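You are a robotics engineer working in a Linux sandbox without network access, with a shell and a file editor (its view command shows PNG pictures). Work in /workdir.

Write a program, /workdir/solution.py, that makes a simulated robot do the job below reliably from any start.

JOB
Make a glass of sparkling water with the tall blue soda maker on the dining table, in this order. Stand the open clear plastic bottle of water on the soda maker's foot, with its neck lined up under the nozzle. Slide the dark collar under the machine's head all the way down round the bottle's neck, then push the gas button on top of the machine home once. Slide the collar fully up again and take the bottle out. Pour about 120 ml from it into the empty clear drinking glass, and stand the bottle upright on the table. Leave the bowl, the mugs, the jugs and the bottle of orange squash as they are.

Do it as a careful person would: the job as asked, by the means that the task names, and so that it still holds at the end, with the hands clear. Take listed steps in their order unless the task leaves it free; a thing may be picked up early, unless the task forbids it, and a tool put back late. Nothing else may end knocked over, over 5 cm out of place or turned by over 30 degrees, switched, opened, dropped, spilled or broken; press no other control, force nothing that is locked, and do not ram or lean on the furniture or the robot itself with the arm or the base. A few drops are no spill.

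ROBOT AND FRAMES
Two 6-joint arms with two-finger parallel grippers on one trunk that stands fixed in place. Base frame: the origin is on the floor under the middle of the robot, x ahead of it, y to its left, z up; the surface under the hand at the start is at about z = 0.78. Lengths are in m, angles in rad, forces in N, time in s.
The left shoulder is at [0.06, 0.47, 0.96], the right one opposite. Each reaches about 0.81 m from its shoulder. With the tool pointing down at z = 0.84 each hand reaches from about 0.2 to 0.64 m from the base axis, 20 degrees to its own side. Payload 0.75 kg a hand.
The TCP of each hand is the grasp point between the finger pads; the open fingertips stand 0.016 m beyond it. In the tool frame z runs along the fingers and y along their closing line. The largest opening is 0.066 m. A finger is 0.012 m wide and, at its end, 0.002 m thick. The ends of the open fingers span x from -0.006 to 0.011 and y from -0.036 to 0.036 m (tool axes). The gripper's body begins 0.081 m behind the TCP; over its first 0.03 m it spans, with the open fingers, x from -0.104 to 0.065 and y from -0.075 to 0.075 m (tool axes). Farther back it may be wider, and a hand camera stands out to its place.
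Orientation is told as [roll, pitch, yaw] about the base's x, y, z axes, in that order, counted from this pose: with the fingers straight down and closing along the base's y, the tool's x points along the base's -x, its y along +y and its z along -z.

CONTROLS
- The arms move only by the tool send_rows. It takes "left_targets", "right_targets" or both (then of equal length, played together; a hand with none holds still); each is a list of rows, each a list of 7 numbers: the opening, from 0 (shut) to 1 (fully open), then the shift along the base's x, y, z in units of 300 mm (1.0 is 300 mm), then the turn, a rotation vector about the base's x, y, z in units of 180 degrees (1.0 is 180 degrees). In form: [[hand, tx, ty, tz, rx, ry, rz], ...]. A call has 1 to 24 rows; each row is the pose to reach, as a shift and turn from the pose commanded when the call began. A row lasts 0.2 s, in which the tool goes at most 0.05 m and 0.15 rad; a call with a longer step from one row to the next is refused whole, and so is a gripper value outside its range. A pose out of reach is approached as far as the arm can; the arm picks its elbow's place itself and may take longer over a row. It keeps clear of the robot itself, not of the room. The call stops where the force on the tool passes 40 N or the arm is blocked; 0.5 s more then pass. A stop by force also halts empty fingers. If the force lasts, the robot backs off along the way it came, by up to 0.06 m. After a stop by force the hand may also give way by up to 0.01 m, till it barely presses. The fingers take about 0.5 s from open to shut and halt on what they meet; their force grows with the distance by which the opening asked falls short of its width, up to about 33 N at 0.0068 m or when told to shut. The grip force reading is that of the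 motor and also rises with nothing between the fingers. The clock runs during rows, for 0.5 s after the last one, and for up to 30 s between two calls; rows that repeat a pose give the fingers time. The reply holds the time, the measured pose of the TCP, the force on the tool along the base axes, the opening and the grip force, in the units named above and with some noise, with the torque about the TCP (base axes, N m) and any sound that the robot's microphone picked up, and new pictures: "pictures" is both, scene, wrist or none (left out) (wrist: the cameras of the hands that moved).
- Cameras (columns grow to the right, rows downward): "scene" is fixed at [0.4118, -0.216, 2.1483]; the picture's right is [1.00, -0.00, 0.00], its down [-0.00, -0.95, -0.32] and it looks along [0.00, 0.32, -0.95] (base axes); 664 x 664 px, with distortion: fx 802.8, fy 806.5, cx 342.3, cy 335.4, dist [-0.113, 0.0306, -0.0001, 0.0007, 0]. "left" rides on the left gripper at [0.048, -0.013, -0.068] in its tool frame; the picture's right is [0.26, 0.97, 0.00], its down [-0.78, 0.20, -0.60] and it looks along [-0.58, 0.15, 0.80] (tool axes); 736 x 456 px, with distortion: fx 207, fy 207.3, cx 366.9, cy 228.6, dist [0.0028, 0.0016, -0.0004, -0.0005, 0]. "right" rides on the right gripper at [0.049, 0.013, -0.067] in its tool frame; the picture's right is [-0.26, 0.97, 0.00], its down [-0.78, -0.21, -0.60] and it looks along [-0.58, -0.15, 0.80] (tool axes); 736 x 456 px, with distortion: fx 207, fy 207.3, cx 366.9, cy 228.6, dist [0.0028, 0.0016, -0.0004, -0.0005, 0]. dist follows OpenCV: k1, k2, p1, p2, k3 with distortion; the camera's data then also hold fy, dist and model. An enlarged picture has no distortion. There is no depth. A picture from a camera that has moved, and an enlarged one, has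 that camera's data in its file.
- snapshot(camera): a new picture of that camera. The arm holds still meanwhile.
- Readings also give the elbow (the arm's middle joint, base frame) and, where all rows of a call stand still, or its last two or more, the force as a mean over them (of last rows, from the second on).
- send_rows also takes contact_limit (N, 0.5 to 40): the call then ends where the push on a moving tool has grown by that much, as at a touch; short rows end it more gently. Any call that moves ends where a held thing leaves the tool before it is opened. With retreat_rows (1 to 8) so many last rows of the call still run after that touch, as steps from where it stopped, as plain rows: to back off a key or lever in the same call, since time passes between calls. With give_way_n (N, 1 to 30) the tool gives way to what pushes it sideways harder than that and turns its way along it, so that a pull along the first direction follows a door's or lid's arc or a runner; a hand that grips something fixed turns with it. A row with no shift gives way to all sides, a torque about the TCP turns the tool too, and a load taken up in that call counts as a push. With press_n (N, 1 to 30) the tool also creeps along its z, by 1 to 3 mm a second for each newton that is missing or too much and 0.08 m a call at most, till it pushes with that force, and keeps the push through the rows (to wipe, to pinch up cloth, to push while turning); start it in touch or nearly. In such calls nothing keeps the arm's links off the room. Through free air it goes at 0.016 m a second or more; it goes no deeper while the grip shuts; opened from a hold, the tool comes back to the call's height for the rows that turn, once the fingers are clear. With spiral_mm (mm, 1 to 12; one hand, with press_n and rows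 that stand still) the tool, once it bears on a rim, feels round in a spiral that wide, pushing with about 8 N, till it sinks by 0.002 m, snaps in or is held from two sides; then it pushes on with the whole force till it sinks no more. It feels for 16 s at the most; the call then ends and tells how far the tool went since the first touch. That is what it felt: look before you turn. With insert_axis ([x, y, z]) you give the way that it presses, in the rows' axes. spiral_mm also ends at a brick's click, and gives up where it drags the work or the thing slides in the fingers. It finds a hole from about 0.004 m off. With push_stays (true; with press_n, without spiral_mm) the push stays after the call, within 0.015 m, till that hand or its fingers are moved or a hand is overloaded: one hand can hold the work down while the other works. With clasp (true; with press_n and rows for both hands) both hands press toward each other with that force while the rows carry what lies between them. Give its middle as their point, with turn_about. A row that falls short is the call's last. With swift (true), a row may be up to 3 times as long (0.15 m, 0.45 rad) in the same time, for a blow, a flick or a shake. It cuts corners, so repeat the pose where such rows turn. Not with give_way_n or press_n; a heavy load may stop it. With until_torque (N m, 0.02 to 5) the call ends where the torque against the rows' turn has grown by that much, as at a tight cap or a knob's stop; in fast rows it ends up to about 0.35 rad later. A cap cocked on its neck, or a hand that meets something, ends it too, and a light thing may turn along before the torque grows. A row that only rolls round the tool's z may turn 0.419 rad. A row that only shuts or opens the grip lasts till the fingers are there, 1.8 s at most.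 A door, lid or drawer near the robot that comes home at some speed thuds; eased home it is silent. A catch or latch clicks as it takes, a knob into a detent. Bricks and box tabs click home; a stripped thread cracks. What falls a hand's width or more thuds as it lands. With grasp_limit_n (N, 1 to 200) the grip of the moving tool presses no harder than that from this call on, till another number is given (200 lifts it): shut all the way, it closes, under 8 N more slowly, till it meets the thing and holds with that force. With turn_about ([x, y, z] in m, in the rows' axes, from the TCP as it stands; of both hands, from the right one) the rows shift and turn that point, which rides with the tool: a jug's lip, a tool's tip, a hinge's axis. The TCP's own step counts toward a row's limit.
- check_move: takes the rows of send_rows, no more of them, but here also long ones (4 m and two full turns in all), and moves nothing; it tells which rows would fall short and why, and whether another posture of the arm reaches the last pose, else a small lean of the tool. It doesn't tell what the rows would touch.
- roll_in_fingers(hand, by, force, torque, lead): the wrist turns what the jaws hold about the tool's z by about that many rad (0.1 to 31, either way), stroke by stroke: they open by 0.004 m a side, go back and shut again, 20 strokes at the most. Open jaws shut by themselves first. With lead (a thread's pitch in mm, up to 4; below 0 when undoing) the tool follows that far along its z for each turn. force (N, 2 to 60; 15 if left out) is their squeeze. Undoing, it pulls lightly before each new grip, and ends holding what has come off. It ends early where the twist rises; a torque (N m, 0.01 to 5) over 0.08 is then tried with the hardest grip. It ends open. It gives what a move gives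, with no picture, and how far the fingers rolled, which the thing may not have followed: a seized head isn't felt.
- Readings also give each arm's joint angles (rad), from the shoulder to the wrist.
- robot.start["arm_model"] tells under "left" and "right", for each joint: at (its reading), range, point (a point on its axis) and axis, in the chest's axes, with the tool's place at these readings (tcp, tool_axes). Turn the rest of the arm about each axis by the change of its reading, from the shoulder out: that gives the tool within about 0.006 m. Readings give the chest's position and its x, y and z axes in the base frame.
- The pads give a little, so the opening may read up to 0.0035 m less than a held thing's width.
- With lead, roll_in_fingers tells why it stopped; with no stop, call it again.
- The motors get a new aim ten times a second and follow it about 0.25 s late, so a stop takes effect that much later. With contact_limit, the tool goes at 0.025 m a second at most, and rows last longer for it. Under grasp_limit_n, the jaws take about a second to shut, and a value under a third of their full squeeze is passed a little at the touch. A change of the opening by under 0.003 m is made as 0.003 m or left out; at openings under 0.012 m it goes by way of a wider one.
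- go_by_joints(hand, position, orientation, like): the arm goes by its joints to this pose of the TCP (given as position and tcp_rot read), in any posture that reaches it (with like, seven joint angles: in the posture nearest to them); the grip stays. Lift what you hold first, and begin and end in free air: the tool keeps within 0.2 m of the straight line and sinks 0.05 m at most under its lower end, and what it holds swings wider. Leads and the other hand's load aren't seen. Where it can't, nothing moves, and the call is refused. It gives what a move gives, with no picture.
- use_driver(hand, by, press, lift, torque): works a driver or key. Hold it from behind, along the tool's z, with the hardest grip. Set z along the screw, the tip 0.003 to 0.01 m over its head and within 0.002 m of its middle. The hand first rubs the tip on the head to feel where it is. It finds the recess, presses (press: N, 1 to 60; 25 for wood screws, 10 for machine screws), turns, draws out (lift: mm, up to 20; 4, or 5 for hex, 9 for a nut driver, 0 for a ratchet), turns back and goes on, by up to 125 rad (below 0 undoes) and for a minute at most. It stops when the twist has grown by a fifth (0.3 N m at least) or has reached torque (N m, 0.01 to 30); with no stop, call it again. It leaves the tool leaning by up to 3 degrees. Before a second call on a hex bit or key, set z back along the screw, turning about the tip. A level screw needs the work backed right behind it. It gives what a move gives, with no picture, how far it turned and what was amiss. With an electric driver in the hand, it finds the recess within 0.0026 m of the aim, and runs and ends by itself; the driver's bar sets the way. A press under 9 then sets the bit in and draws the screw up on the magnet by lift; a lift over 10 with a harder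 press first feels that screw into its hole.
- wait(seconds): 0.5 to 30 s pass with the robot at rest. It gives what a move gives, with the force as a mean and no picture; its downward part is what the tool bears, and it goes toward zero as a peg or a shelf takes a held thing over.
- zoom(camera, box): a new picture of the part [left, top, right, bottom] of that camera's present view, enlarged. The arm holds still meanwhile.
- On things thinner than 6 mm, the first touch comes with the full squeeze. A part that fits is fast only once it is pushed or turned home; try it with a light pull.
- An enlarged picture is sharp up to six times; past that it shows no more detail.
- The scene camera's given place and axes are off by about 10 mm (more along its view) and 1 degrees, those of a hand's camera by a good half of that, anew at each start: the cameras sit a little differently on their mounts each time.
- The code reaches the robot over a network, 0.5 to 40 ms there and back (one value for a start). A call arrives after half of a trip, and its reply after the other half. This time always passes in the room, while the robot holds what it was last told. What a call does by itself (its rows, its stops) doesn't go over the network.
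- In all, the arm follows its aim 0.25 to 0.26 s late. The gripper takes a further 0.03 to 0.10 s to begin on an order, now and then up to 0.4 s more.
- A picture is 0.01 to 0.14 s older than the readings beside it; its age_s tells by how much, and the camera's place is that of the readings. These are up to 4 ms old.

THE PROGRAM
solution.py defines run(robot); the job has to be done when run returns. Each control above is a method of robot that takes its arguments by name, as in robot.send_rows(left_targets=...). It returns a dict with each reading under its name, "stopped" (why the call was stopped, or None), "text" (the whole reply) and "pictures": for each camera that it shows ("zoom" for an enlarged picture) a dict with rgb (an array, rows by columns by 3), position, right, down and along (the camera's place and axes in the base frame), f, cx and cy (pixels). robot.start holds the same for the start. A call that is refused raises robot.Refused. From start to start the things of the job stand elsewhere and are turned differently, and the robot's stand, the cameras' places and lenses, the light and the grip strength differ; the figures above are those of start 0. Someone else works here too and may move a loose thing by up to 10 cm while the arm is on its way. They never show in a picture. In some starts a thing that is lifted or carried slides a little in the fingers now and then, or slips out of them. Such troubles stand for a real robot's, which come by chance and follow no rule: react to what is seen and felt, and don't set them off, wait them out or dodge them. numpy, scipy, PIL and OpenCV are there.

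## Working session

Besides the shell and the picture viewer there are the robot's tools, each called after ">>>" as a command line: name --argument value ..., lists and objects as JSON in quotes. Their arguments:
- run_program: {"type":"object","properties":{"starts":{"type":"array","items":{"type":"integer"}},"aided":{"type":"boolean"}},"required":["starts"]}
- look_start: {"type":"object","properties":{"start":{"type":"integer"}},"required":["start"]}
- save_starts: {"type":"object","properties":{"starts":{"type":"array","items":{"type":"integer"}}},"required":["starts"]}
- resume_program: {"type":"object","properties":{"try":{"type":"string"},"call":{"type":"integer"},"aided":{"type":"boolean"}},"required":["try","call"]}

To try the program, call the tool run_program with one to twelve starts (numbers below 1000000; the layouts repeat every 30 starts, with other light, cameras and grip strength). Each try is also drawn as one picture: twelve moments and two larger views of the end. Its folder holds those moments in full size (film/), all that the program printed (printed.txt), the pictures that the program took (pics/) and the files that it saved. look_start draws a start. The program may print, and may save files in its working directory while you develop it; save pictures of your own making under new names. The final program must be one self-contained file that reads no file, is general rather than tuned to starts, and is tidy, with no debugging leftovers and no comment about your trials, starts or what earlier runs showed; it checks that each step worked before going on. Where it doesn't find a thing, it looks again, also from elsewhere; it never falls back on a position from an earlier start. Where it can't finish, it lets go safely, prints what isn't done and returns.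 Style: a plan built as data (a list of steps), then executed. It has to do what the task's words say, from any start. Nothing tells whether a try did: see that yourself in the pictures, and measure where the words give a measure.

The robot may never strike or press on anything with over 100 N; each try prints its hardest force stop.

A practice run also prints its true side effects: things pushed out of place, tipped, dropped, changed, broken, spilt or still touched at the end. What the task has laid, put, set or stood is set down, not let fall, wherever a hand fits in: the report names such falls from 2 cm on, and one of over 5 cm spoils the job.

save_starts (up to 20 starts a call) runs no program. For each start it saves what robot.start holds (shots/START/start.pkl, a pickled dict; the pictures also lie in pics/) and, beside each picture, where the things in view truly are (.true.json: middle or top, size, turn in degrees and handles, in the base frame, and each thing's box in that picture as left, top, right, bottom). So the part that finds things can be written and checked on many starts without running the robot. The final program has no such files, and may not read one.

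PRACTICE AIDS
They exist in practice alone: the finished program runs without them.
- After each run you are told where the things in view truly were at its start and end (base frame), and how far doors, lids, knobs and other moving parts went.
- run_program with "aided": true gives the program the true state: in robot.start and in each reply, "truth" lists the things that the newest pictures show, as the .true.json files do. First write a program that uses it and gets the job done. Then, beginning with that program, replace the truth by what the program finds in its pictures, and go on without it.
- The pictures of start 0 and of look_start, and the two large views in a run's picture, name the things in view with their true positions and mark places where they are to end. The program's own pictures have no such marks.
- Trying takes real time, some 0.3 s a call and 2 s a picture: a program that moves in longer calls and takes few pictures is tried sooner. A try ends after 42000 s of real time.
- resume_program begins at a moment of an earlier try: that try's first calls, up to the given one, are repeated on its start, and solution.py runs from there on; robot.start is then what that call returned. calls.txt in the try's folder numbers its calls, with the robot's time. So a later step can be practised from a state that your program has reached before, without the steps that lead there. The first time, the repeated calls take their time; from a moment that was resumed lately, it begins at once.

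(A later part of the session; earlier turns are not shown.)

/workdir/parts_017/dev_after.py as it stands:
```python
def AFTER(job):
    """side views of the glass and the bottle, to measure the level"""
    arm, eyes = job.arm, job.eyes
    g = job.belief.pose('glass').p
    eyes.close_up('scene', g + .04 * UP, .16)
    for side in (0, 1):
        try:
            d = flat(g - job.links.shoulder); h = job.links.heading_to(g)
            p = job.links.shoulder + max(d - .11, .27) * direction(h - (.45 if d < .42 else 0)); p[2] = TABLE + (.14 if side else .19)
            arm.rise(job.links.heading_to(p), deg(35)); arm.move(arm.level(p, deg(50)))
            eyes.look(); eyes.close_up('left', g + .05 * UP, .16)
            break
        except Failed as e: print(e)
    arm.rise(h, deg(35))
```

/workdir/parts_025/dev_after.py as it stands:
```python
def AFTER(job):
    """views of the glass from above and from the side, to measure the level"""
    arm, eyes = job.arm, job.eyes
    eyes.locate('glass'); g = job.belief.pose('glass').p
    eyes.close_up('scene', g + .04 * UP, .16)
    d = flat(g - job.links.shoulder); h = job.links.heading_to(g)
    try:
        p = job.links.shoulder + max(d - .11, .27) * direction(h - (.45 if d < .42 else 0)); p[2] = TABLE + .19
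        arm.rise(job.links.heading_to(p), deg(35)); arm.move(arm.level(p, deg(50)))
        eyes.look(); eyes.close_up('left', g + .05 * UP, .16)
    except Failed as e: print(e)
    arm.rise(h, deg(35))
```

```bash
cd /workdir && cat parts/c_arm.py parts/d_eyes.py
```

```text
# ---------------------------------------------------------------- the arm

class Arm:
    """Moves a hand to true poses, allowing for sag, friction and the readings' errors.

    A joint trails its aim by one lag when it turns down and by another when it
    turns up. Both follow from its lever on the hand; the rest is learnt on the way.
    """

    BIAS = np.array([0, 0.0265, 0, 0, 0, 0])
    SAG = np.array([0, 0.0745, 0.010, 0.038, 0.038, 0])         # per m of lever
    BOTTLE_SAG = np.array([0, 0.022, 0.013, 0.012, 0.012, 0])   # per m of lever
    FRICTION = np.array([0.003, 0.001, 0.0075, 0.003, 0.0045, 0.003])
    DRAG = np.array([0, 0.035, 0, 0, 0, 0])                     # friction per m of lever

    def __init__(self, robot, links, belief):
        self.robot, self.links, self.belief, self.side = robot, links, belief, links.side
        self.grip, self.clicks, self.strained, self.reading = 1.0, 0, False, None
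        self.note(robot.start)
        self.aim, self.trim = self.reading.joints, np.zeros((2, 6))

    def note(self, reply):
        tool, joints = tool_reading(reply, self.side), self.links.joints(reply)
        if self.reading is not None:
            moved = np.abs(joints - self.reading.joints).max()
            self.belief.loosen("joints", min(0.001 + 0.03 * moved, 0.015))
            self.clicks += "click" in reply["text"]
        rest = self.links.forward(joints)[0].inverse() @ tool
        self.reply, self.reading = reply, Reading(tool, joints, rest, reply[f"{self.side}_opening"])

    @property
    def pose(self):
        return self.belief.pose("hand", self.reading)

    @property
    def joints(self):
        return self.reading.joints + self.belief.x[self.belief.slot["joints"]]

    @property
    def holding(self):
        return self.belief.parent.get("bottle") == "hand"

    @property
    def force(self):
        """The size of the upright force on the hand."""
        return abs(self.reply[f"{self.side}_ft_force"][2])

    def solve(self, goal, q, mode=IN_PLANE):
        q, miss = self.links.solve(goal @ self.reading.rest.inverse(), q, mode)
        if miss > 0.003:
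            raise Failed("a place is out of reach")
        return q

    # ---- lags

    def lags(self, q):
        """How far the aim leads each joint as it turns down, and as it turns up."""
        lever = self.links.forward(q)[1][2]
        middle = self.BIAS + (self.SAG + self.holding * self.BOTTLE_SAG) * lever
        return middle + np.outer((-1, 1), self.FRICTION + self.DRAG * np.abs(lever)) + self.trim

    def learn(self, fell=False, rose=False):
        """A joint that has just turned shows one of its lags; any other stands between the two."""
        low, high = self.lags(self.reading.joints)
        lag = self.aim - self.reading.joints
        fell, rose = fell | (lag < low), rose | (lag > high)
        self.trim = self.trim + [fell * (lag - low), rose * (lag - high)]
        widened = self.trim[1] - self.trim[0]
        excess = widened - np.clip(widened, -self.FRICTION - 0.005 * (self.DRAG > 0), 0.008)
        self.trim = self.trim + [excess * rose, -excess * ~rose]

    # ---- commands

    def send(self, aim, reply):
        self.note(reply)
        self.aim = aim
        if reply["stopped"] or "out of reach" in reply["text"]:
            self.aim, self.trim = self.reading.joints, np.zeros((2, 6))
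            raise Failed(reply["stopped"] or "a place is out of reach")

    def play(self, aims):
        """Sends one row for each set of joint angles."""
        for first in range(0, len(aims), 20):
            batch, origin = aims[first:first + 20], self.links.forward(self.aim)[0]
            twists = [origin.twist_to(self.links.forward(q)[0]) for q in batch]
            rows = [[self.grip, *map(float, np.r_[t[:3] / 0.3, t[3:] / np.pi])] for t in twists]
            self.send(batch[-1], self.robot.send_rows(**{f"{self.side}_targets": rows}))

    def paced(self, path, pace):
        """Points along a path, up to pace apart, easing in and out."""
        poses = [self.links.forward(q)[0] for q in path]
        twists = np.array([a.twist_to(b) for a, b in zip(poses, poses[1:])])
        cost = np.maximum(np.linalg.norm(twists[:, :3], axis=1), np.linalg.norm(twists[:, 3:], axis=1) / 3.3)
        cost = np.r_[0, np.cumsum(cost + 1e-9)]
        steps = np.arange(int(cost[-1] / pace) + 2)
        speeds = np.minimum(1, 0.5 * (1 + np.minimum(steps, steps[::-1])))
        marks = np.cumsum(speeds) / speeds.sum() * cost[-1]
        return np.column_stack([np.interp(marks, cost, joint) for joint in np.transpose(path)])

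    def travel(self, path, pace, free=True):
        """Follows a path of true joint angles; a joint's slack is taken up before it turns."""
        before = self.reading.joints
        path = np.array(path) + (before - self.joints)
        low, high = self.lags(before)
        slack, aims = (self.aim - before - low) / (high - low), [self.aim]
        slack, self.strained = np.clip(slack, *((0.3, 0.7) if self.strained else (0, 1))), False
        for here, there in zip(path, path[1:]):
            slack = np.where(there - here > 0.0007, np.maximum(slack, 0.92), slack)
            slack = np.where(there - here < -0.0007, np.minimum(slack, 0.08), slack)
            aims += [q + (self.lags(q) * [1 - slack, slack]).sum(0) for q in (here, there)]
        self.play(self.paced(aims, pace))
        if free:
            moved, last = self.reading.joints - before, path[-1] - path[-2]
            self.learn((moved < -0.004) & (last < 0), (moved > 0.004) & (last > 0))

    def swing(self, q):
        """Takes the empty hand to a posture, joint by joint."""
        aim = q + self.lags(q).mean(0) - self.trim.mean(0) + self.reading.joints - self.joints
        goal, like = self.links.forward(aim)[0] @ self.reading.rest, np.zeros(7)
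        like[self.links.moving] = aim
        angles = Rotation.from_matrix(goal.R @ FINGERS_DOWN).as_euler("xyz")
        self.send(aim, self.robot.go_by_joints(hand=self.side, position=goal.p.tolist(),
                                               orientation=angles.tolist(), like=like.tolist()))
        self.trim, self.strained = np.zeros((2, 6)), False
        self.learn()

    def move(self, goal, pace=0.025, mode=IN_PLANE, free=True):
        """Goes straight to a pose."""
        start, path = self.pose, [self.joints]
        twist = start.twist_to(goal)
        count = 1 + int(max(np.linalg.norm(twist[:3]) / 0.02, np.linalg.norm(twist[3:]) / 0.08))
        for part in np.arange(1, count + 1) / count:
            path.append(self.solve(start.nudged(part * twist), path[-1], mode))
        self.travel(path, pace, free)

    def settle(self, goal, within=0.001, tries=5):
        """Takes out what sag and friction leave of the way to a pose."""
        for _ in range(tries):
            miss = self.pose.twist_to(self.links.forward(self.solve(goal, self.joints))[0] @ self.reading.rest)
            if np.linalg.norm(miss[:3]) < within and np.linalg.norm(miss[3:]) < 8 * within:
                break
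            self.move(goal, 0.015)

    def glide(self, goal, stride=0.025):
        """Goes straight to a pose in short strides, each of which corrects the last."""
        start = self.pose
        twist = start.twist_to(goal)
        count = 1 + int(np.linalg.norm(twist[:3]) / stride)
        for part in np.arange(1, count + 1) / count:
            self.move(start.nudged(part * twist), 0.015)

    def nudge(self, twist, pace, mode):
        """Moves the aim on from where it is, wherever the hand may have got to."""
        goal = self.links.forward(self.aim)[0].nudged(twist)
        self.play(self.paced([self.aim, self.links.solve(goal, self.aim, mode)[0]], pace))

    def push(self, shift, mode=IN_PLANE):
        """Presses on by a shift; tells whether the hand followed."""
        if not self.strained:
            self.move(self.pose.shifted(0.002 * unit(shift)), 0.01, free=False)
        before, self.strained = self.pose.p, True
        self.nudge(np.r_[shift, 0, 0, 0], 0.006, mode)
        return (self.pose.p - before) @ shift > 0.3 * shift @ shift

    def set_grip(self, grip):
        """Stops pressing, if the arm does, and then moves the fingers."""
        if self.strained:
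            self.travel([self.joints] * 2, 0.015, free=False)
        if grip != self.grip:
            self.grip = grip
            self.play([self.aim] * 4)

    def wait(self, seconds):
        self.note(self.robot.wait(seconds=seconds))

    # ---- poses

    def level(self, point, pitch=0.0, roll=0.0):
        """The hand at a point, with the fingers pointing away from the shoulder."""
        return Pose(np.array(point, float), attitude(self.links.heading_to(point), pitch, roll))

    def short_of(self, pose, distance):
        """A pose drawn back towards the shoulder, as far as the arm can fold."""
        room = self.links.reach_to(pose.p) - 0.31
        return pose.shifted(-np.clip(room, 0, distance) * direction(heading_of(pose.R[:, 2])))

    def rise(self, heading=None, pitch=deg(4)):
        """Folds the arm, with the hand above the bottle and clear of the soda maker."""
        heading = self.links.heading_to(self.pose.p) if heading is None else heading
        point = self.links.shoulder + 0.34 * direction(heading) + (0.16 + 0.05 * pitch) * UP
        folded = np.array([-self.links.outwards * heading, -0.3, 2.5, 0, pitch - 0.7, 0])
        self.swing(self.solve(self.level(point, pitch), folded))

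    def park(self):
        """Takes the hand out of the other arm's way and out of the scene camera's."""
        self.rise()
        self.rise(self.links.outwards * deg(30))

    def go(self, goal):
        """Takes the empty hand to a pose; where it has to swing or tip, it rises first."""
        heading = self.links.heading_to(goal.p)
        if abs(heading - self.links.heading_to(self.pose.p)) > deg(10) or self.pose.R[2, 2] < -0.3:
            self.rise()
            self.rise(heading)
        self.move(goal)


# ---------------------------------------------------------------- looking

class Eyes:
    """Finds things from above, and refines their places with the hand's camera."""

    LOOKOUTS = deg([-55, -15, 30])  # headings, outwards

    def __init__(self, robot, arm, belief):
        self.robot, self.arm, self.belief = robot, arm, belief
        self.latest = {camera: View(robot.start["pictures"][camera], arm.reading, camera != "scene")
                       for camera in ("scene", arm.side)}

    def view(self, camera):
        picture = self.robot.snapshot(camera=camera)["pictures"][camera]
        self.latest[camera] = View(picture, self.arm.reading, camera != "scene")
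        return self.latest[camera]

    def close_up(self, camera, point, width=0.38):
        """An enlarged picture round a point. The camera has not moved since its last picture."""
        whole = self.latest[camera]
        seen = self.belief.camera(whole).inverse().place(point)
        half = min(whole.picture["f"] * width / 2 / max(seen[2], 0.1), whole.size.min() / 2)
        centre = np.clip(whole.project(seen), half, whole.size - half)
        box = np.r_[centre - half, centre + half].round().astype(int).tolist()
        return View(self.robot.zoom(camera=camera, box=box)["pictures"]["zoom"], self.arm.reading, whole.on_hand)

    def look(self, *names):
        """Refines the soda maker and these things from the hand; tells whether the last one is there."""
        view = self.view(self.arm.side)
        return [self.belief.observe(view, name, 0.33) for name in ("machine", *names)][-1] >= 0.33

    def confirm(self, name):
        if not self.look(*{name} - {"machine"}):
            raise Failed(f"the {name} is not where it was seen")

    def resting(self, name, point):
        """The pose of the bottle or glass if it stands at a point, on the table or on the foot."""
        on_foot = gap_to(FOOT, self.belief.pose("machine").inverse().place(point)) == 0
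        return standing(*point[:2], on_foot * FOOT.high[2] + (name == "bottle") * NECK)

    def vacant(self, name, point):
        """Whether the bottle or glass can stand at a point: within reach, and with nothing else there."""
        belief, other = self.belief, "glass" if name == "bottle" else "bottle"
        return (self.arm.links.reach_to(point) < 0.95
                and gap_to(COLUMN, belief.pose("machine").inverse().place(point)) > 0.03
                and (other not in belief.home or flat(belief.pose(other, self.arm.reading).p - point) > 0.06))

    def locate(self, name, near=None, camera="scene"):
        """Searches a hand's breadth round a point, or round where the thing was last seen."""
        belief = self.belief
        near = self.resting(name, belief.pose(name).p if near is None else near).p
        view = self.close_up(camera, np.r_[near[:2], (TABLE + near[2]) / 2])
        found = belief.sweep(view, name, near[:2] - 0.115, near[:2] + 0.115, near[2] - TABLE, 0.0015, 1.5)
        best = before = belief.saved()
        most = 0.62 if view.on_hand else 0.52
        for pose in [pose for _, pose in found if self.vacant(name, pose.p)][:3]:
            belief.restore(before)
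            belief.stand(name, self.resting(name, pose.p), 0.003)
            share = belief.observe(view, name, most, fewest=120)
            if share >= most:
                belief.loosen(name, [0.003, 0.003, 0, 0, 0, 0])
                best, most = belief.saved(), share
        belief.restore(best)
        return best is not before

    def views(self):
        """Pictures to search in: as things stand, then with the empty hand at other places."""
        yield "scene", self.view("scene")
        for heading in [] if self.arm.holding else self.LOOKOUTS:
            self.arm.rise()
            self.arm.rise(self.arm.links.outwards * heading, deg(70))
            for camera in ("scene", self.arm.side):
                yield camera, self.view(camera)

    def find_machine(self):
        for camera, view in self.views():
            for _, pose in self.belief.sweep(view, "machine", (0.42, -0.3), (0.8, 0.6), 0.0, 0.01, 3)[:2]:
                before = self.belief.saved()
                self.belief.stand("machine", pose, 0.03)
                if self.belief.observe(view, "machine", 0.5) >= 0.5:
                    self.belief.loosen("machine", [0.005, 0.005, 0, 0, 0, 0.02])
                    return
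                self.belief.restore(before)
        raise Failed("the soda maker is not to be seen")

    def recheck_machine(self):
        view = self.close_up("scene", self.belief.pose("machine").place((0.04, 0, 0.25)), 0.5)
        if self.belief.observe(view, "machine", 0.5) < 0.5:
            self.find_machine()

    def find(self, name):
        """Searches round where the thing was last seen, then all the table in front of and beside the soda maker."""
        if name in self.belief.home and self.locate(name):
            return
        tiles = [(x, y, 0) for x in (-0.155, 0.045) for y in (0, -0.2, 0.2, -0.4, 0.4)]
        for camera, view in self.views():
            if view.on_hand:
                self.belief.observe(view, "machine", 0.4)
            if any(self.locate(name, tile, camera) for tile in self.belief.pose("machine").p + tiles):
                return
        raise Failed(f"the {name} is not to be seen")
```

```bash
cd /workdir && cat parts/e_job.py parts/f_pour.py parts/z_plan.py
```

```text
# ---------------------------------------------------------------- the job

class Job:
    """The steps. Each checks its result, and can be begun again after recover()."""

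    CARRY = 0.025         # the bottle's base over the table: just clear of the foot
    SEATED = 0.0045       # the most by which the neck may be off the nozzle
    AJAR = 0.55           # the fingers' opening for the collar's tab
    SHOULDER_LAG = 0.052  # beyond this lag the shoulder's motor is near its limit
    LIFTING_REACH = 0.65  # farther out, the shoulder may be too weak to lift the bottle
    ASIDE = (-0.17, -0.12, 0)  # where the bottle ends, from the nozzle, if there is room

    def __init__(self, robot, side, helper=None):
        self.helper = helper
        self.links = Linkage(robot.start, side)
        self.belief = Belief(self.links)
        self.arm = Arm(robot, self.links, self.belief)
        self.eyes = Eyes(robot, self.arm, self.belief)
        self.pouring = helper and Pouring(self)
        self.gassed = False

    # ---- places

    @property
    def machine(self):
        return self.belief.pose("machine")

    @property
    def seat(self):
        return self.machine.place(FOOT.high[2] * UP)

    @property
    def base(self):
        """The middle of the bottle's base."""
        return self.belief.pose("bottle", self.arm.reading).place(-NECK * UP)

    @property
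    def dropped(self):
        """How far the collar is below its top."""
        return np.clip(-self.belief.local("collar").p[2], 0, COLLAR_TRAVEL)

    def room(self, points):
        """The gap between a bottle at these points and the glass or the soda maker's foot."""
        to_glass = flat(points - self.belief.pose("glass").p) - GLASS[-1][0]
        return np.minimum(to_glass, gap_to(FOOT, self.machine.inverse().place(points))) - BOTTLE[0][0]

    def strip(self):
        """Points all over the strip of table in front of the soda maker."""
        grid = np.meshgrid(np.arange(-0.24, -0.05, 0.01), np.arange(-0.4, 0.3, 0.01), [0.0])
        points = self.machine.place(np.stack(grid, -1).reshape(-1, 3))
        return points[self.links.reach_to(points) > 0.31]

    def free_spot(self, near, gap):
        spots = self.strip()
        cramped = np.maximum(0.4 - self.links.reach_to(spots), 0)
        return spots[(flat(spots - near) + 2 * cramped + 10 * np.maximum(gap - self.room(spots), 0)).argmin()]

    def gate(self):
        """The point beside the foot from which the bottle goes in under the nozzle."""
        angles = deg(np.arange(-30, 61, 5))
        ways = np.array([np.linspace(self.seat, self.machine.place(-0.16 * direction(a)), 12) for a in angles])
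        to_glass = flat(ways - self.belief.pose("glass").p).min(1)
        return ways[(np.minimum(to_glass, 0.11) - 0.01 * np.abs(angles - deg(30))).argmax(), -1]

    def get_bearings(self, other=None):
        """Finds the soda maker; the places of the bottle and the glass may come from the other arm."""
        self.belief.observe(self.eyes.latest[self.arm.side], "fingers", 0.5)
        self.eyes.find_machine()
        for name in ("bottle", "glass") if other else ():
            placed = other.machine.inverse() @ other.belief.pose(name, other.arm.reading)
            self.belief.put(name, placed, [0.003, 0.003, 3e-4, 1e-3, 1e-3, 1e-3], "machine")

    # ---- handling the bottle

    def upright_at(self, base):
        """The hand's pose that has the held bottle upright, with its base at a point."""
        held, neck = self.belief.local("bottle"), base + NECK * UP
        axes = self.arm.level(neck).R
        axes = turn(np.cross(axes @ held.R[:, 2], UP)) @ axes
        return Pose(neck - axes @ held.p, axes)

    def hovering_at(self, point):
        """The same, with the base clear of the foot and the mouth clear of the nozzle."""
        height = np.interp(flat(point - self.seat), (0.03, 0.08), (FOOT.high[2] + 0.0065, self.CARRY))
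        return self.upright_at(np.r_[point[:2], TABLE + height])

    def see_hold(self):
        """Sees how the bottle hangs in the fingers."""
        self.belief.loosen("bottle", [0.006, 0.0003, 0.002, 0, 0.015, 0.015])
        return self.eyes.look("bottle")

    def check_hold(self):
        if self.arm.reading.opening < 0.028:
            raise Failed("the bottle has slipped out")
        if not self.see_hold() or flat(self.belief.local("bottle").p[[0, 2]]) > 0.008:
            raise Failed("the bottle has slid in the fingers")

    def reach_neck(self):
        """Brings the open fingers round the bottle's neck, looking on the way whether it is still there."""
        arm, eyes = self.arm, self.eyes

        def neck():
            return arm.level(self.base + NECK * UP)

        on_table = self.base[2] < TABLE + 0.005
        if on_table:
            eyes.find("bottle")
            self.fetch()
        arm.go(arm.short_of(neck(), 0.16))
        arm.set_grip(1)
        for distance in (0.16, 0.07):
            arm.settle(arm.short_of(neck(), distance), distance / 50)
            before = self.base
            if on_table:
                eyes.locate("bottle")
            if flat(self.base - before) > 0.02 or not eyes.look("bottle"):
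                eyes.find("bottle")
                raise Failed("the bottle has been moved")
        arm.glide(neck())
        eyes.confirm("bottle")
        arm.settle(neck(), 0.0015)

    def pick_up(self):
        arm, belief = self.arm, self.belief
        if arm.holding:
            return
        self.reach_neck()
        arm.set_grip(0)
        if not 0.031 < arm.reading.opening < 0.041:
            raise Failed("the fingers missed the bottle's neck")
        held = arm.pose.inverse() @ belief.pose("bottle")
        belief.put("bottle", Pose(held.p * (1, 0, 1), held.R), [0.002, 0.001, 0.002, 1e-3, 0.02, 0.02], "hand")
        belief.loosen("joints", 0.01)
        arm.move(self.hovering_at(self.base), 0.008, free=False)
        self.check_hold()

    def fetch(self):
        """Has the other arm bring the bottle nearer, if it stands too far out and nearer to that arm."""
        helper = self.helper
        if not helper or self.links.reach_to(self.base) < max(self.LIFTING_REACH, helper.links.reach_to(self.base)):
            return
        self.arm.park()
        try:
            helper.get_bearings(self)
            helper.arm.rise(helper.links.heading_to(helper.seat))
            helper.eyes.confirm("machine")
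            helper.pick_up()
            spot = helper.free_spot(np.array([self.seat[0] - 0.2, 0, TABLE]), 0.05)
            helper.carry(spot)
            helper.set_down(spot, 0.008)
        except Failed:
            helper.recover()
            raise
        finally:
            helper.arm.park()
        self.eyes.find("bottle")

    def carry(self, goal):
        """Carries the bottle low over the table, round the glass and the foot."""
        if flat(self.base - self.seat) < 0.06:
            self.shift(self.gate())
        self.arm.settle(self.hovering_at(self.base), 0.003, tries=2)
        start, turns = self.base, np.vstack([self.strip(), (self.base + goal) / 2])
        legs = np.concatenate([np.linspace(start, turns, 20), np.linspace(turns, goal, 20)])
        crowding = np.maximum(0.035 - self.room(legs), 0)
        via = turns[(flat(turns - start) + flat(goal - turns) + 10 * (crowding.max(0) + crowding.mean(0))).argmin()]
        straight = flat(via - start) + flat(goal - via) < flat(goal - start) + 0.002
        for point in (goal,) if straight else (via, goal):
            for stop in np.linspace(self.base, point, 2 + int(flat(point - self.base) / 0.12))[1:]:
                self.arm.move(self.hovering_at(stop), 0.015)
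                self.check_hold()

    def shift(self, goal):
        """Moves the bottle between the foot and the nozzle, which leave it little play."""
        self.arm.settle(self.hovering_at(self.base), 0.002, tries=3)
        self.check_hold()
        for stop in np.linspace(self.base, goal, 2 + int(flat(goal - self.base) / 0.025))[1:]:
            self.arm.move(self.hovering_at(stop), 0.015)
            self.check_hold()
            self.arm.settle(self.hovering_at(stop), 0.003, tries=1)

    def set_down(self, spot, within):
        """Lowers the bottle till the hand sinks no more, lets go and backs off."""
        arm = self.arm
        for _ in range(4):
            miss = spot + 0.006 * UP - self.base
            if flat(miss) < within and abs(miss[2]) < 0.003:
                break
            arm.settle(arm.pose.shifted(miss), within, tries=2)
            self.see_hold()
        arm.move(arm.pose.shifted((spot + 0.002 * UP - self.base)[2] * UP), 0.005, free=False)
        base, stalls = self.base, 0
        for _ in range(16):
            base, stalls = (self.base, 0) if arm.push(-0.004 * UP) else (base, stalls + 1)
            if stalls >= (2 if (base - spot)[2] < 0.005 else 4):
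                break
        self.let_go(base, 0.004)

    def let_go(self, base, doubt):
        arm = self.arm
        self.belief.stand("bottle", self.eyes.resting("bottle", base), doubt)
        self.belief.loosen("joints", 0.01)
        arm.set_grip(1)
        arm.glide(arm.short_of(arm.pose, 0.06), 0.03)
        self.eyes.look("bottle")
        arm.move(arm.short_of(arm.pose, 0.1))

    # ---- handling the collar

    def tab(self, pitch=0.0):
        """The hand's pose with one finger over the collar's tab and one under it."""
        return self.arm.level(self.machine.place(TAB_GRIP - self.dropped * UP), pitch, deg(90))

    def reach_tab(self, pitch):
        arm, eyes = self.arm, self.eyes
        arm.go(arm.short_of(self.tab(pitch), 0.1))
        arm.set_grip(self.AJAR)
        eyes.confirm("collar")
        arm.settle(arm.short_of(self.tab(pitch), 0.04), 0.0015)
        eyes.confirm("collar")
        arm.glide(self.tab(pitch), 0.015)
        arm.settle(self.tab(pitch), 0.0015)

    def drive_tab(self, drop):
        """Presses the gripped tab straight up or down till it stays put at the end of its travel.

        A lift beyond the stop would tip the soda maker, so the way up ends sooner.
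        """
        arm, gripped, stalls = self.arm, self.arm.pose.p, 0
        way, patience, overrun = (-1, 2, 0.012) if drop else (1, 1, 0.002)
        for _ in range(45):
            went = way * (arm.pose.p - gripped)[2]
            left = way * (TABLE + TAB_GRIP[2] - drop - arm.pose.p[2])
            if (stalls >= patience and left < 0.008 and went > 0.0025) or left < -overrun or arm.force > 35:
                break
            shift = way * (0.01 if left > 0.02 else 0.005) * UP + 0.3 * (gripped - arm.pose.p) * (1, 1, 0)
            loaded = (arm.reading.joints - arm.aim)[1] > self.SHOULDER_LAG
            stalls = 0 if arm.push(shift, BY_FOREARM if loaded else IN_PLANE) else stalls + 1

    # ---- steps

    def survey(self):
        self.get_bearings()
        self.arm.rise(self.links.outwards * deg(30))
        self.eyes.find("bottle")
        self.eyes.find("glass")
        self.arm.rise(self.links.heading_to(self.seat))
        self.eyes.confirm("machine")

    def seat_bottle(self):
        self.pick_up()
        if flat(self.base - self.seat) > 0.08:
            self.eyes.locate("glass")
            self.carry(self.gate())
            self.eyes.confirm("machine")
        self.shift(self.seat)
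        self.set_down(self.seat, 0.001)
        if flat(self.base - self.seat) > self.SEATED:
            raise Failed("the bottle's neck is not under the nozzle")

    def slide_collar(self, drop):
        """Slides the collar till it is that far below its top."""
        arm, belief = self.arm, self.belief
        if drop and self.dropped < 0.005:
            arm.go(arm.short_of(self.tab(), 0.1))
            if not self.eyes.look("bottle") or flat(self.base - self.seat) > 2 * self.SEATED:
                self.seat_bottle()
        # Lifting by the forearm pitches the hand up, so it begins pitched down.
        self.reach_tab(0.0 if drop else deg(12) * self.dropped / COLLAR_TRAVEL)
        arm.set_grip(0)
        if not 0.003 < arm.reading.opening < 0.014:
            raise Failed("the fingers missed the collar's tab")
        try:
            self.drive_tab(drop)
        finally:
            depth = np.clip(TABLE + TAB_GRIP[2] - arm.pose.p[2], 0, COLLAR_TRAVEL)
            belief.put("collar", Pose(-depth * UP, np.eye(3)), [1e-4, 1e-4, 0.005, 1e-4, 1e-4, 1e-4], "machine")
            belief.loosen("machine", [0.004, 0.004, 0, 0, 0, 0.03])
            belief.loosen("joints", 0.01)
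        arm.set_grip(self.AJAR)
        arm.move(arm.short_of(self.tab(), 0.06), 0.015)
        self.eyes.recheck_machine()
        self.eyes.confirm("collar")
        if abs(self.dropped - drop) > 0.004:
            raise Failed("the collar is not at its stop")
        arm.move(arm.short_of(self.tab(), 0.11))

    def push_button(self):
        """Pushes with the shut fingertips till the button clicks, and home from there."""
        if self.gassed:
            return
        arm = self.arm

        def over(height):
            hand = arm.level(self.machine.place(BUTTON + height * UP), deg(27))
            return hand.shifted(-hand.R @ FINGERTIP)

        arm.go(arm.short_of(arm.level(self.seat + 0.385 * UP), 0.19))
        arm.set_grip(0)
        arm.swing(arm.solve(arm.short_of(over(0.045), 0.14), arm.joints))
        self.eyes.confirm("machine")
        clicks = arm.clicks
        try:
            arm.move(over(0.035))
            self.eyes.look()
            arm.settle(over(0.022), 0.003)
            for _ in range(25):
                if arm.clicks > clicks or arm.force > 35 or arm.pose.p[2] < over(-0.014).p[2]:
                    break
                arm.push(-0.004 * UP)
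            if arm.clicks == clicks:
                raise Failed("the gas button did not click")
            arm.push(-0.009 * UP)
            arm.wait(1.5)
        finally:
            self.gassed = arm.clicks > clicks
            arm.move(over(0.045))
            arm.move(arm.short_of(over(0.045), 0.14))
            arm.rise()

    def watch_glass(self):
        self.pouring.prepare()

    def take_out(self):
        self.pick_up()
        if self.room(self.base) < 0:
            self.shift(self.gate())

    def pour(self, volume):
        self.pouring.run(volume)

    def stand_bottle(self):
        if self.arm.holding or self.room(self.base) < 0 or not self.eyes.locate("bottle"):
            self.pick_up()
            spot = self.free_spot(self.machine.place(self.ASIDE), 0.05)
            self.carry(spot)
            self.set_down(spot, 0.005)
        self.arm.rise()
        self.eyes.find("bottle")

    def recover(self):
        """Puts down what is held, draws the hand back and looks whether the soda maker is still there."""
        arm = self.arm
        if "glass" not in self.belief.home:
            return
        if arm.holding and arm.reading.opening < 0.028:
            self.let_go(self.base, 0.01)
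        elif arm.holding:
            front = self.machine.place(np.linspace((0, 0, FOOT.high[2]), (-0.045, 0, FOOT.high[2]), 10))
            spots = np.vstack([front, self.free_spot(self.base, 0.015)])
            spot = spots[flat(spots - self.base).argmin()]
            if flat(spot - self.base) > 0.008:
                arm.glide(self.hovering_at(self.base))
                arm.glide(self.hovering_at(spot))
            self.set_down(spot, 0.01)
        else:
            arm.set_grip(1)
            arm.move(arm.short_of(arm.pose, 0.16))
        arm.rise()
        arm.rise(self.links.heading_to(self.seat))
        self.belief.loosen("machine", [0.008, 0.008, 0, 0, 0, 0.04])
        self.eyes.recheck_machine()
        self.eyes.look()


# ---------------------------------------------------------------- pouring

def volume_at(level):
    (r0, z0), (r1, z1) = GLASS_INSIDE
    radius = np.interp(level, (z0, z1), (r0, r1))
    return 1e6 * np.pi / 3 * (level - z0) * (r0 ** 2 + r0 * radius + radius ** 2)


class Gauge:
    """Reads the level in the glass from the side, with the camera of a hand that holds still.

    The level is the height on the far wall up to which the picture differs from
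    one that was taken before the water ran.
    """

    STAND = np.array([-0.33, -0.45, 0.21])  # ahead of the nozzle, left of the glass, over the table
    HEIGHTS = np.arange(-0.01, 0.09, 0.0005)

    def __init__(self, job):
        self.job, self.arm, self.eyes, self.belief = job, job.arm, job.eyes, job.belief
        self.before, self.level = None, GLASS_INSIDE[0][1]

    def set_up(self):
        """Takes up its stand, and tells the heading from there to the glass."""
        glass = self.belief.pose("glass").p
        stand = self.STAND + (self.job.seat[0], glass[1], TABLE)
        self.arm.go(self.arm.level(stand, deg(26)))
        self.eyes.confirm("machine")
        return heading_of(glass - stand)

    def picture(self):
        return self.eyes.close_up(self.arm.side, self.belief.pose("glass").place(0.05 * UP), 0.2)

    def far_wall(self, view):
        """The logarithm of the colours on the far wall, by height and angle."""
        relative = self.belief.relative(view, "glass")
        angles = heading_of(relative.inverse().p) + deg(np.arange(140, 221, 2))
        radii = np.interp(self.HEIGHTS, *np.transpose(GLASS_INSIDE)[::-1])
        points = radii[:, None, None] * [direction(a) for a in angles] + self.HEIGHTS[:, None, None] * UP
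        return np.log(view.colours(view.project(relative.place(points)), 1.0) + 20)

    def zero(self):
        """Makes sure of the glass, and takes the picture to compare with."""
        self.arm.wait(0.5)
        self.belief.loosen("joints", 0.01)
        self.eyes.confirm("machine")
        view = self.picture()
        if self.belief.observe(view, "glass", 0.5) < 0.5:
            raise Failed("the glass is not where it was seen")
        self.before = self.far_wall(view)

    def read(self):
        """The volume in the glass."""
        wall, kernel = self.far_wall(self.picture()), np.ones((5, 3), np.uint8)
        wall -= np.median((wall - self.before)[self.HEIGHTS > self.level], axis=0)
        beyond = wall - np.clip(wall, cv2.erode(self.before, kernel), cv2.dilate(self.before, kernel))
        changed = np.median(np.minimum(np.linalg.norm(beyond, axis=-1), 0.15), axis=1)
        steps = np.convolve(changed, np.repeat((-0.1, 0.1), 10), "same")
        steps *= (self.HEIGHTS > self.level - 0.004) & (self.HEIGHTS < self.level + 0.02)
        self.changed, self.steps = changed, steps
        if steps.max() > 0.015:
            self.level = self.HEIGHTS[steps.argmax()]
        return volume_at(self.level)


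Step = namedtuple("Step", "what action arguments")

PLAN = [
    Step("find the soda maker, the bottle and the glass", Job.survey, ()),
    Step("stand the bottle under the nozzle", Job.seat_bottle, ()),
    Step("slide the collar down", Job.slide_collar, (COLLAR_TRAVEL,)),
    Step("push the gas button", Job.push_button, ()),
    Step("slide the collar up", Job.slide_collar, (0.0,)),
    Step("point the right hand's camera at the glass", Job.watch_glass, ()),
    Step("take the bottle out", Job.take_out, ()),
    Step("pour 120 ml into the glass", Job.pour, (120,)),
    Step("stand the bottle on the table", Job.stand_bottle, ()),
]
TRIES = 6


def attempt(robot, action, *arguments):
    """Runs an action; returns what went wrong, or None."""
    try:
        action(*arguments)
    except (Failed, robot.Refused) as trouble:
        return str(trouble)
    return None


def run(robot):
    job = Job(robot, "left", helper=Job(robot, "right"))
    for index, step in enumerate(PLAN):
        for _ in range(TRIES):
            trouble = attempt(robot, step.action, job, *step.arguments)
            if trouble is None:
                print(f"Done: {step.what}.")
                break
            print(f"Trying to {step.what}: {trouble}.")
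            attempt(robot, job.recover)
        else:
            print("Not done: " + "; ".join(rest.what for rest in PLAN[index:]) + ".")
            return
```

```bash
cd /workdir && grep -n "class Pouring" -A 140 runs/026_start0/solution.py | head -220; cat parts/dev_log.py parts/dev_after.py; cat build.sh lg.sh; ls tools runs
```

```text
1294:class Pouring:
1295-    """Rolls the bottle about the fingers, with its mouth to the left, till the gauge reads the volume."""
1296-
1297-    def __init__(self, job):
1298-        self.job, self.arm, self.eyes, self.belief = job, job.arm, job.eyes, job.belief
1299-        self.gauge = Gauge(job.helper)
1300-        self.heading = self.tilt = self.poured = 0.0
1301-
1302-    def pose(self, tilt):
1303-        """The hand's pose for a tilt: the lip nears the glass as the bottle's body rises over it."""
1304-        held, glass = self.belief.local("bottle"), self.belief.pose("glass").p
1305-        ahead, left = direction(self.heading), direction(self.heading + np.pi / 2)
1306-        axes, tip = attitude(self.heading), turn(-tilt * ahead)
1307-        axes = tip @ turn(np.cross(axes @ held.R[:, 2], UP)) @ axes
1308-        height = max(0.135, 0.228 * np.cos(tilt) + 0.043 * np.sin(tilt) + Job.CARRY)
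1309-        lip = glass - (0.010 + 0.1 * max(0, 1 - tilt / deg(65))) * left - 0.002 * ahead + height * UP
1310-        return Pose(lip - tip @ (0.016 * left + (0.228 - NECK) * UP) - axes @ held.p, axes)
1311-
1312-    def prepare(self):
1313-        links, job = self.job.links, self.job
1314-        self.arm.park()
1315-        self.eyes.find("glass")
1316-        glass = self.belief.pose("glass")
1317-        self.heading = links.heading_to(glass.p) + np.interp(links.reach_to(glass.p), (0.28, 0.35), (deg(25), 0))
1318-        job.helper.get_bearings(job)
1319-        self.gauge.set_up(self.heading - np.pi / 2)
1320-
1321-    def tip_to(self, tilt, pace=0.015):
1322-        path = [self.arm.joints]
1323-        for part in np.linspace(self.tilt, tilt, 2 + int(abs(tilt - self.tilt) / 0.08))[1:]:
1324-            path.append(self.arm.solve(self.pose(part), path[-1], FREELY))
1325-        self.tilt = tilt
1326-        self.arm.travel(path, pace)
1327-
1328-    def roll(self):
1329-        return np.arccos(-self.arm.reading.tool.R[2, 0])
1330-
1331-    def see_lip(self):
1332-        self.job.check_hold()
1333-        self.belief.loosen("joints", 0.01)
1334-        bottle = self.belief.pose("bottle", self.arm.reading)
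1335-        return self.belief.observe(self.eyes.close_up("scene", bottle.place(-0.08 * UP)), "bottle", 0.45)
1336-
1337-    def fill(self, volume):
1338-        arm = self.arm
1339-        for _ in range(40):
1340-            self.gauge.picture()
1341-            if self.roll() > deg(93):
1342-                break
1343-            arm.nudge(np.r_[0, 0, 0, -deg(1.5 if self.roll() < deg(84) else 0.5) * arm.reading.tool.R[:, 2]], 0.01, FREELY)
1344-        for _ in range(4):
1345-            arm.wait(0.7)
1346-            self.gauge.picture()
1347-        self.tilt = deg(90)
1348-        self.tip_to(deg(70))
1349-        self.gauge.picture()
1350-        arm.wait(2)
1351-        self.gauge.picture()
1352-
1353-    def run(self, volume):
1354-        job, arm = self.job, self.arm
1355-        job.pick_up()
1356-        job.carry((self.pose(0) @ self.belief.local("bottle")).p)
1357-        arm.move(self.pose(0), 0.015, FREELY)
1358-        try:
1359-            for tilt in deg([35, 55, 68, 76]):
1360-                self.tip_to(tilt)
1361-                self.see_lip()
1362-                self.gauge.picture()
1363-            self.fill(volume)
1364-        finally:
1365-            self.tip_to(0.0, 0.02)
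1366-            arm.move(job.hovering_at(job.base), 0.015, FREELY)
1367-        self.gauge.picture()
1368-
1369-
1370-Step = namedtuple("Step", "what action arguments")
1371-
1372-PLAN = [
1373-    Step("find the soda maker, the bottle and the glass", Job.survey, ()),
1374-    Step("stand the bottle under the nozzle", Job.seat_bottle, ()),
1375-    Step("slide the collar down", Job.slide_collar, (COLLAR_TRAVEL,)),
1376-    Step("push the gas button", Job.push_button, ()),
1377-    Step("slide the collar up", Job.slide_collar, (0.0,)),
1378-    Step("point the right hand's camera at the glass", Job.watch_glass, ()),
1379-    Step("take the bottle out", Job.take_out, ()),
1380-    Step("pour 120 ml into the glass", Job.pour, (120,)),
1381-    Step("stand the bottle on the table", Job.stand_bottle, ()),
1382-]
1383-TRIES = 6
1384-
1385-
1386-def attempt(robot, action, *arguments):
1387-    """Runs an action; returns what went wrong, or None."""
1388-    try:
1389-        action(*arguments)
1390-    except (Failed, robot.Refused) as trouble:
1391-        return str(trouble)
1392-    return None
1393-
1394-
1395-def run(robot):
1396-    job = Job(robot, "left", helper=Job(robot, "right"))
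1397-    for index, step in enumerate(PLAN):
1398-        for _ in range(TRIES):
1399-            trouble = attempt(robot, step.action, job, *step.arguments)
1400-            if trouble is None:
1401-                print(f"Done: {step.what}.")
1402-                break
1403-            print(f"Trying to {step.what}: {trouble}.")
1404-            attempt(robot, job.recover)
1405-        else:
1406-            print("Not done: " + "; ".join(rest.what for rest in PLAN[index:]) + ".")
1407-            return
1408-
1409-
1410-# ---- DEV
1411-import pickle, copy, time, traceback, sys
1412-LOG = []
1413-TRUTH = {}
1414-JOB = []
1415-STD = ('left_', 'right_', 'chest', 'clock', 'left joints', 'right joints')
1416-def mm(v): return np.round(np.asarray(v) * 1000, 1).tolist()
1417-def dg(v): return np.round(np.degrees(v), 1).tolist()
1418-def callers(): return '<'.join(f.name for f in traceback.extract_stack()[::-1] if f.name not in ('g', 'callers', 'play', 'send', 'nudge', '_logged_view', 'travel', 'attempt', 'run', 'wrapped', '<module>', '<listcomp>', '<genexpr>', '__init__', 'view') and 'solution' in f.filename)
1419-def state(b): return dict(x=b.x.copy(), P=b.P.copy(), home={k: tuple(v) for k, v in b.home.items()}, parent=dict(b.parent))
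1420-def armstate(a): return dict(aim=a.aim.copy(), trim=a.trim.copy(), grip=a.grip, strained=a.strained)
1421-class Spy:
1422-    def __init__(s, robot):
1423-        s._r = robot; s.start = robot.start; s.Refused = robot.Refused; s.n = 0; s.t = 0; s._truth(robot.start)
1424-    def _truth(s, r):
1425-        for t in r.get('truth', []) or []: TRUTH[t['name']] = dict(t, n=s.n)
1426-    def __getattr__(s, k):
1427-        f = getattr(s._r, k)
1428-        def g(**kw):
1429-            r = f(**kw); s.n += 1; s._truth(r); s.t = r.get('clock', s.t)
1430-            if k in ('send_rows', 'wait', 'go_by_joints'):
1431-                extra = [l for l in r['text'].split('\n') if l.strip() and not l.startswith(STD + ('stops so far',))]
1432-                LOG.append(dict(k=k, n=s.n, kw=kw, r={a: b for a, b in r.items() if a not in ('pictures', 'text')}, by=callers(), side=JOB[0].arm.side))
1433-                j = JOB[0]; a = j.arm
1434-                if 'machine' in j.belief.home:


# ---- DEV
import pickle, copy, time, traceback, sys
LOG = []
TRUTH = {}
JOB = []
STD = ('left_', 'right_', 'chest', 'clock', 'left joints', 'right joints')
def mm(v): return np.round(np.asarray(v) * 1000, 1).tolist()
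def dg(v): return np.round(np.degrees(v), 1).tolist()
def callers(): return '<'.join(f.name for f in traceback.extract_stack()[::-1] if f.name not in ('g', 'callers', 'play', 'send', 'nudge', '_logged_view', 'travel', 'attempt', 'run', 'wrapped', '<module>', '<listcomp>', '<genexpr>', '__init__', 'view') and 'solution' in f.filename)
def state(b): return dict(x=b.x.copy(), P=b.P.copy(), home={k: tuple(v) for k, v in b.home.items()}, parent=dict(b.parent))
def armstate(a): return dict(aim=a.aim.copy(), trim=a.trim.copy(), grip=a.grip, strained=a.strained)
class Spy:
    def __init__(s, robot):
        s._r = robot; s.start = robot.start; s.Refused = robot.Refused; s.n = 0; s.t = 0; s._truth(robot.start)
    def _truth(s, r):
        for t in r.get('truth', []) or []: TRUTH[t['name']] = dict(t, n=s.n)
    def __getattr__(s, k):
        f = getattr(s._r, k)
        def g(**kw):
            r = f(**kw); s.n += 1; s._truth(r); s.t = r.get('clock', s.t)
            if k in ('send_rows', 'wait', 'go_by_joints'):
                extra = [l for l in r['text'].split('\n') if l.strip() and not l.startswith(STD + ('stops so far',))]
                LOG.append(dict(k=k, n=s.n, kw=kw, r={a: b for a, b in r.items() if a not in ('pictures', 'text')}, by=callers(), side=JOB[0].arm.side))
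                j = JOB[0]; a = j.arm
                if 'machine' in j.belief.home:
                    q = j.links.joints(r); tool = tool_reading(r, a.side); rd = Reading(tool, q, j.links.forward(q)[0].inverse() @ tool, 0); p = j.belief.pose('hand', rd)
                    print(f"{s.n} t{s.t:.0f} {callers()[:60]} {mm(j.machine.inverse().place(p.p))} F{np.round(r[a.side + '_ft_force']).astype(int).tolist()} pitch {dg(np.arcsin(-p.R[2,2]))} roll {dg(np.arccos(-tool.R[2,0]))} op {r[a.side + '_opening']}", *(['!!', r['stopped'], extra] if extra or r['stopped'] else []))
            return r
        return g
def versus(job):
    b = job.belief; m = b.pose('machine'); o = ''
    seat = TRUTH.get("soda maker's seat")
    if seat:
        org = np.array(seat['top']) - [0, 0, .015]
        for n, tn, off in (('bottle', 'soda bottle', .114 - NECK), ('glass', 'juice glass', .0475)):
            if n in b.home and tn in TRUTH and TRUTH[tn]['n'] == job.arm.robot.n:
                p = m.inverse() @ b.pose(n, job.arm.reading); t = TRUTH[tn]
                o += f" {n} true {mm(t['centre'] - org)} tilt {t['tilt']} err {mm(p.place([0, 0, off]) - (t['centre'] - org))};"
        c = TRUTH.get('soda maker collar'); o += f" collar {c and c['now']}/{-b.local('collar').p[2]:.4f}"
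    return o
_view_init = View.__init__
def _logged_view(self, picture, reading, on_hand):
    _view_init(self, picture, reading, on_hand)
    p = dict(picture); p['rgb'] = cv2.imencode('.png', np.ascontiguousarray(p['rgb']))[1]
    j = JOB[0]
    LOG.append(dict(k='view', n=j.arm.robot.n, tag=[], by=callers(), on_hand=on_hand, side=j.links.side, view=(p, (tuple(reading.tool), reading.joints, tuple(reading.rest), reading.opening)),
                    state=state(j.belief), arm=armstate(j.arm), truth=copy.deepcopy(TRUTH)))
    self.entry = LOG[-1]; self.shares = []
View.__init__ = _logged_view
_observe = Belief.observe
def _logged_observe(self, view, name, needed, **k):
    share = _observe(self, view, name, needed, **k); view.shares.append((name, round(float(share), 2)))
    if name not in view.entry['tag']: view.entry['tag'].append(name)
    view.entry['after'] = state(self)
    return share
Belief.observe = _logged_observe
def _after(cls, name):
    f = getattr(cls, name)
    def wrapped(self, *a, **k):
        r = f(self, *a, **k); j = JOB[0]; e = [l for l in LOG if l['k'] == 'view'][-1]; e['after'] = state(j.belief)
        held = f" held {mm(j.belief.local('bottle').p)} {dg(j.belief.local('bottle').R[1:, 2])} lean {dg(j.belief.pose('bottle', j.arm.reading).R[:2, 2])}" if j.arm.holding else ''
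        base = f" base {mm(j.machine.inverse().place(j.base))}" if 'bottle' in j.belief.home and a[:1] == ('bottle',) else ''
        print(f"   {e['n']} {name} {a[:1]} -> {round(float(r), 2)} {SHARES}{base}{held}{versus(j)}"); SHARES.clear()
        return r
    setattr(cls, name, wrapped)
SHARES = []
def _sharing(self, view, name, needed, **k):
    s = _logged_observe(self, view, name, needed, **k); SHARES.append(round(float(s), 2)); return s
Belief.observe = _sharing
_after(Eyes, 'look'); _after(Eyes, 'locate')
_job_init = Job.__init__
class Own:
    def __init__(s, robot, job): s._r = robot; s._j = job
    def __getattr__(s, k): JOB[:] = [s._j]; return getattr(s._r, k)
MAIN = []
def _job(self, robot, *a, **k): JOB[:] = MAIN[:] = [self]; _job_init(self, Own(robot, self), *a, **k)
Job.__init__ = _job
_run = run
def run(robot):
    robot = Spy(robot)
    try:
        _run(robot)
        if 'AFTER' in globals(): AFTER(MAIN[0])
    except Exception: print(traceback.format_exc())
    pickle.dump(dict(log=LOG, start={k: v for k, v in robot.start.items() if k != 'pictures'}), open('log.pkl', 'wb'))
    print('\n' * 1500)
def AFTER(job):
    """view of the glass from above"""
    job.arm.park(); job.eyes.locate('glass'); g = job.belief.pose('glass').p
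    job.eyes.close_up('scene', g + .04 * UP, .25)
    job.pouring.gauge.picture()
#!/bin/sh
cd /workdir/parts
cat a_geom.py b_vision.py c_arm.py d_eyes.py e_job.py f_pour.py z_plan.py "$@" > ../solution.py
python3 -m py_compile ../solution.py
#!/bin/sh
grep -v '^$' /workdir/runs/$1/printed.txt | sed "s/; glass true[^;]*//; s/ bottle true/ B/; s/ op 0.0/ o/" | cut -c1-${2:-170}
runs:
003_start0
004_start0
005_start10
005_start6
005_start9
006_start1
006_start2
006_start3
006_start4
006_start5
006_start6
006_start7
006_start8
007_start6
008_start0
009_start0
010_start0
011_start0
012_start0
013_start0
015_start1
015_start10
015_start11
015_start12
015_start2
015_start3
015_start4
015_start5
015_start6
015_start7
015_start8
015_start9
016_start0
016_start17
016_start7
017_start0
017_start17
017_start7
018_start7
019_start7
020_start7
021_start7
022_start2
022_start21
022_start6
022_start7
023_start0
023_start10
023_start2
023_start6
024_start10
024_start17
024_start21
024_start6
025_start10
025_start22
025_start6
025_start9
026_start0
026_start2

tools:
bfit.py
bundle.py
ffit.py
fric.py
g.pkl
g2.pkl
geo.py
kin.py
last.py
mfit.py
mfit2.log
mfit2.py
mock.py
mont.py
raw.py
reach.py
rp.py
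sum_loc.py
summ.py
t_aim.py
t_all.py
t_b.py
t_cal.py
t_cb.py
t_crop.py
t_diff.py
t_f.py
t_false.py
t_far.py
t_fill.py
t_fric.py
t_g.py
t_gauge.py
t_gf.py
t_gfit.py
t_gs.py
t_held.py
t_lag.py
t_loc.py
t_lv.py
t_man.py
t_prof.py
t_pv.py
t_raw.py
t_scene.py
t_seat.py
t_shape.py
t_side.py
t_slid.py
t_sweep.py
t_tau.py
t_vol.py
t_wall.py
t_z.py
t_zoom.py
t_zsweep.py
up.py
viz.py
```

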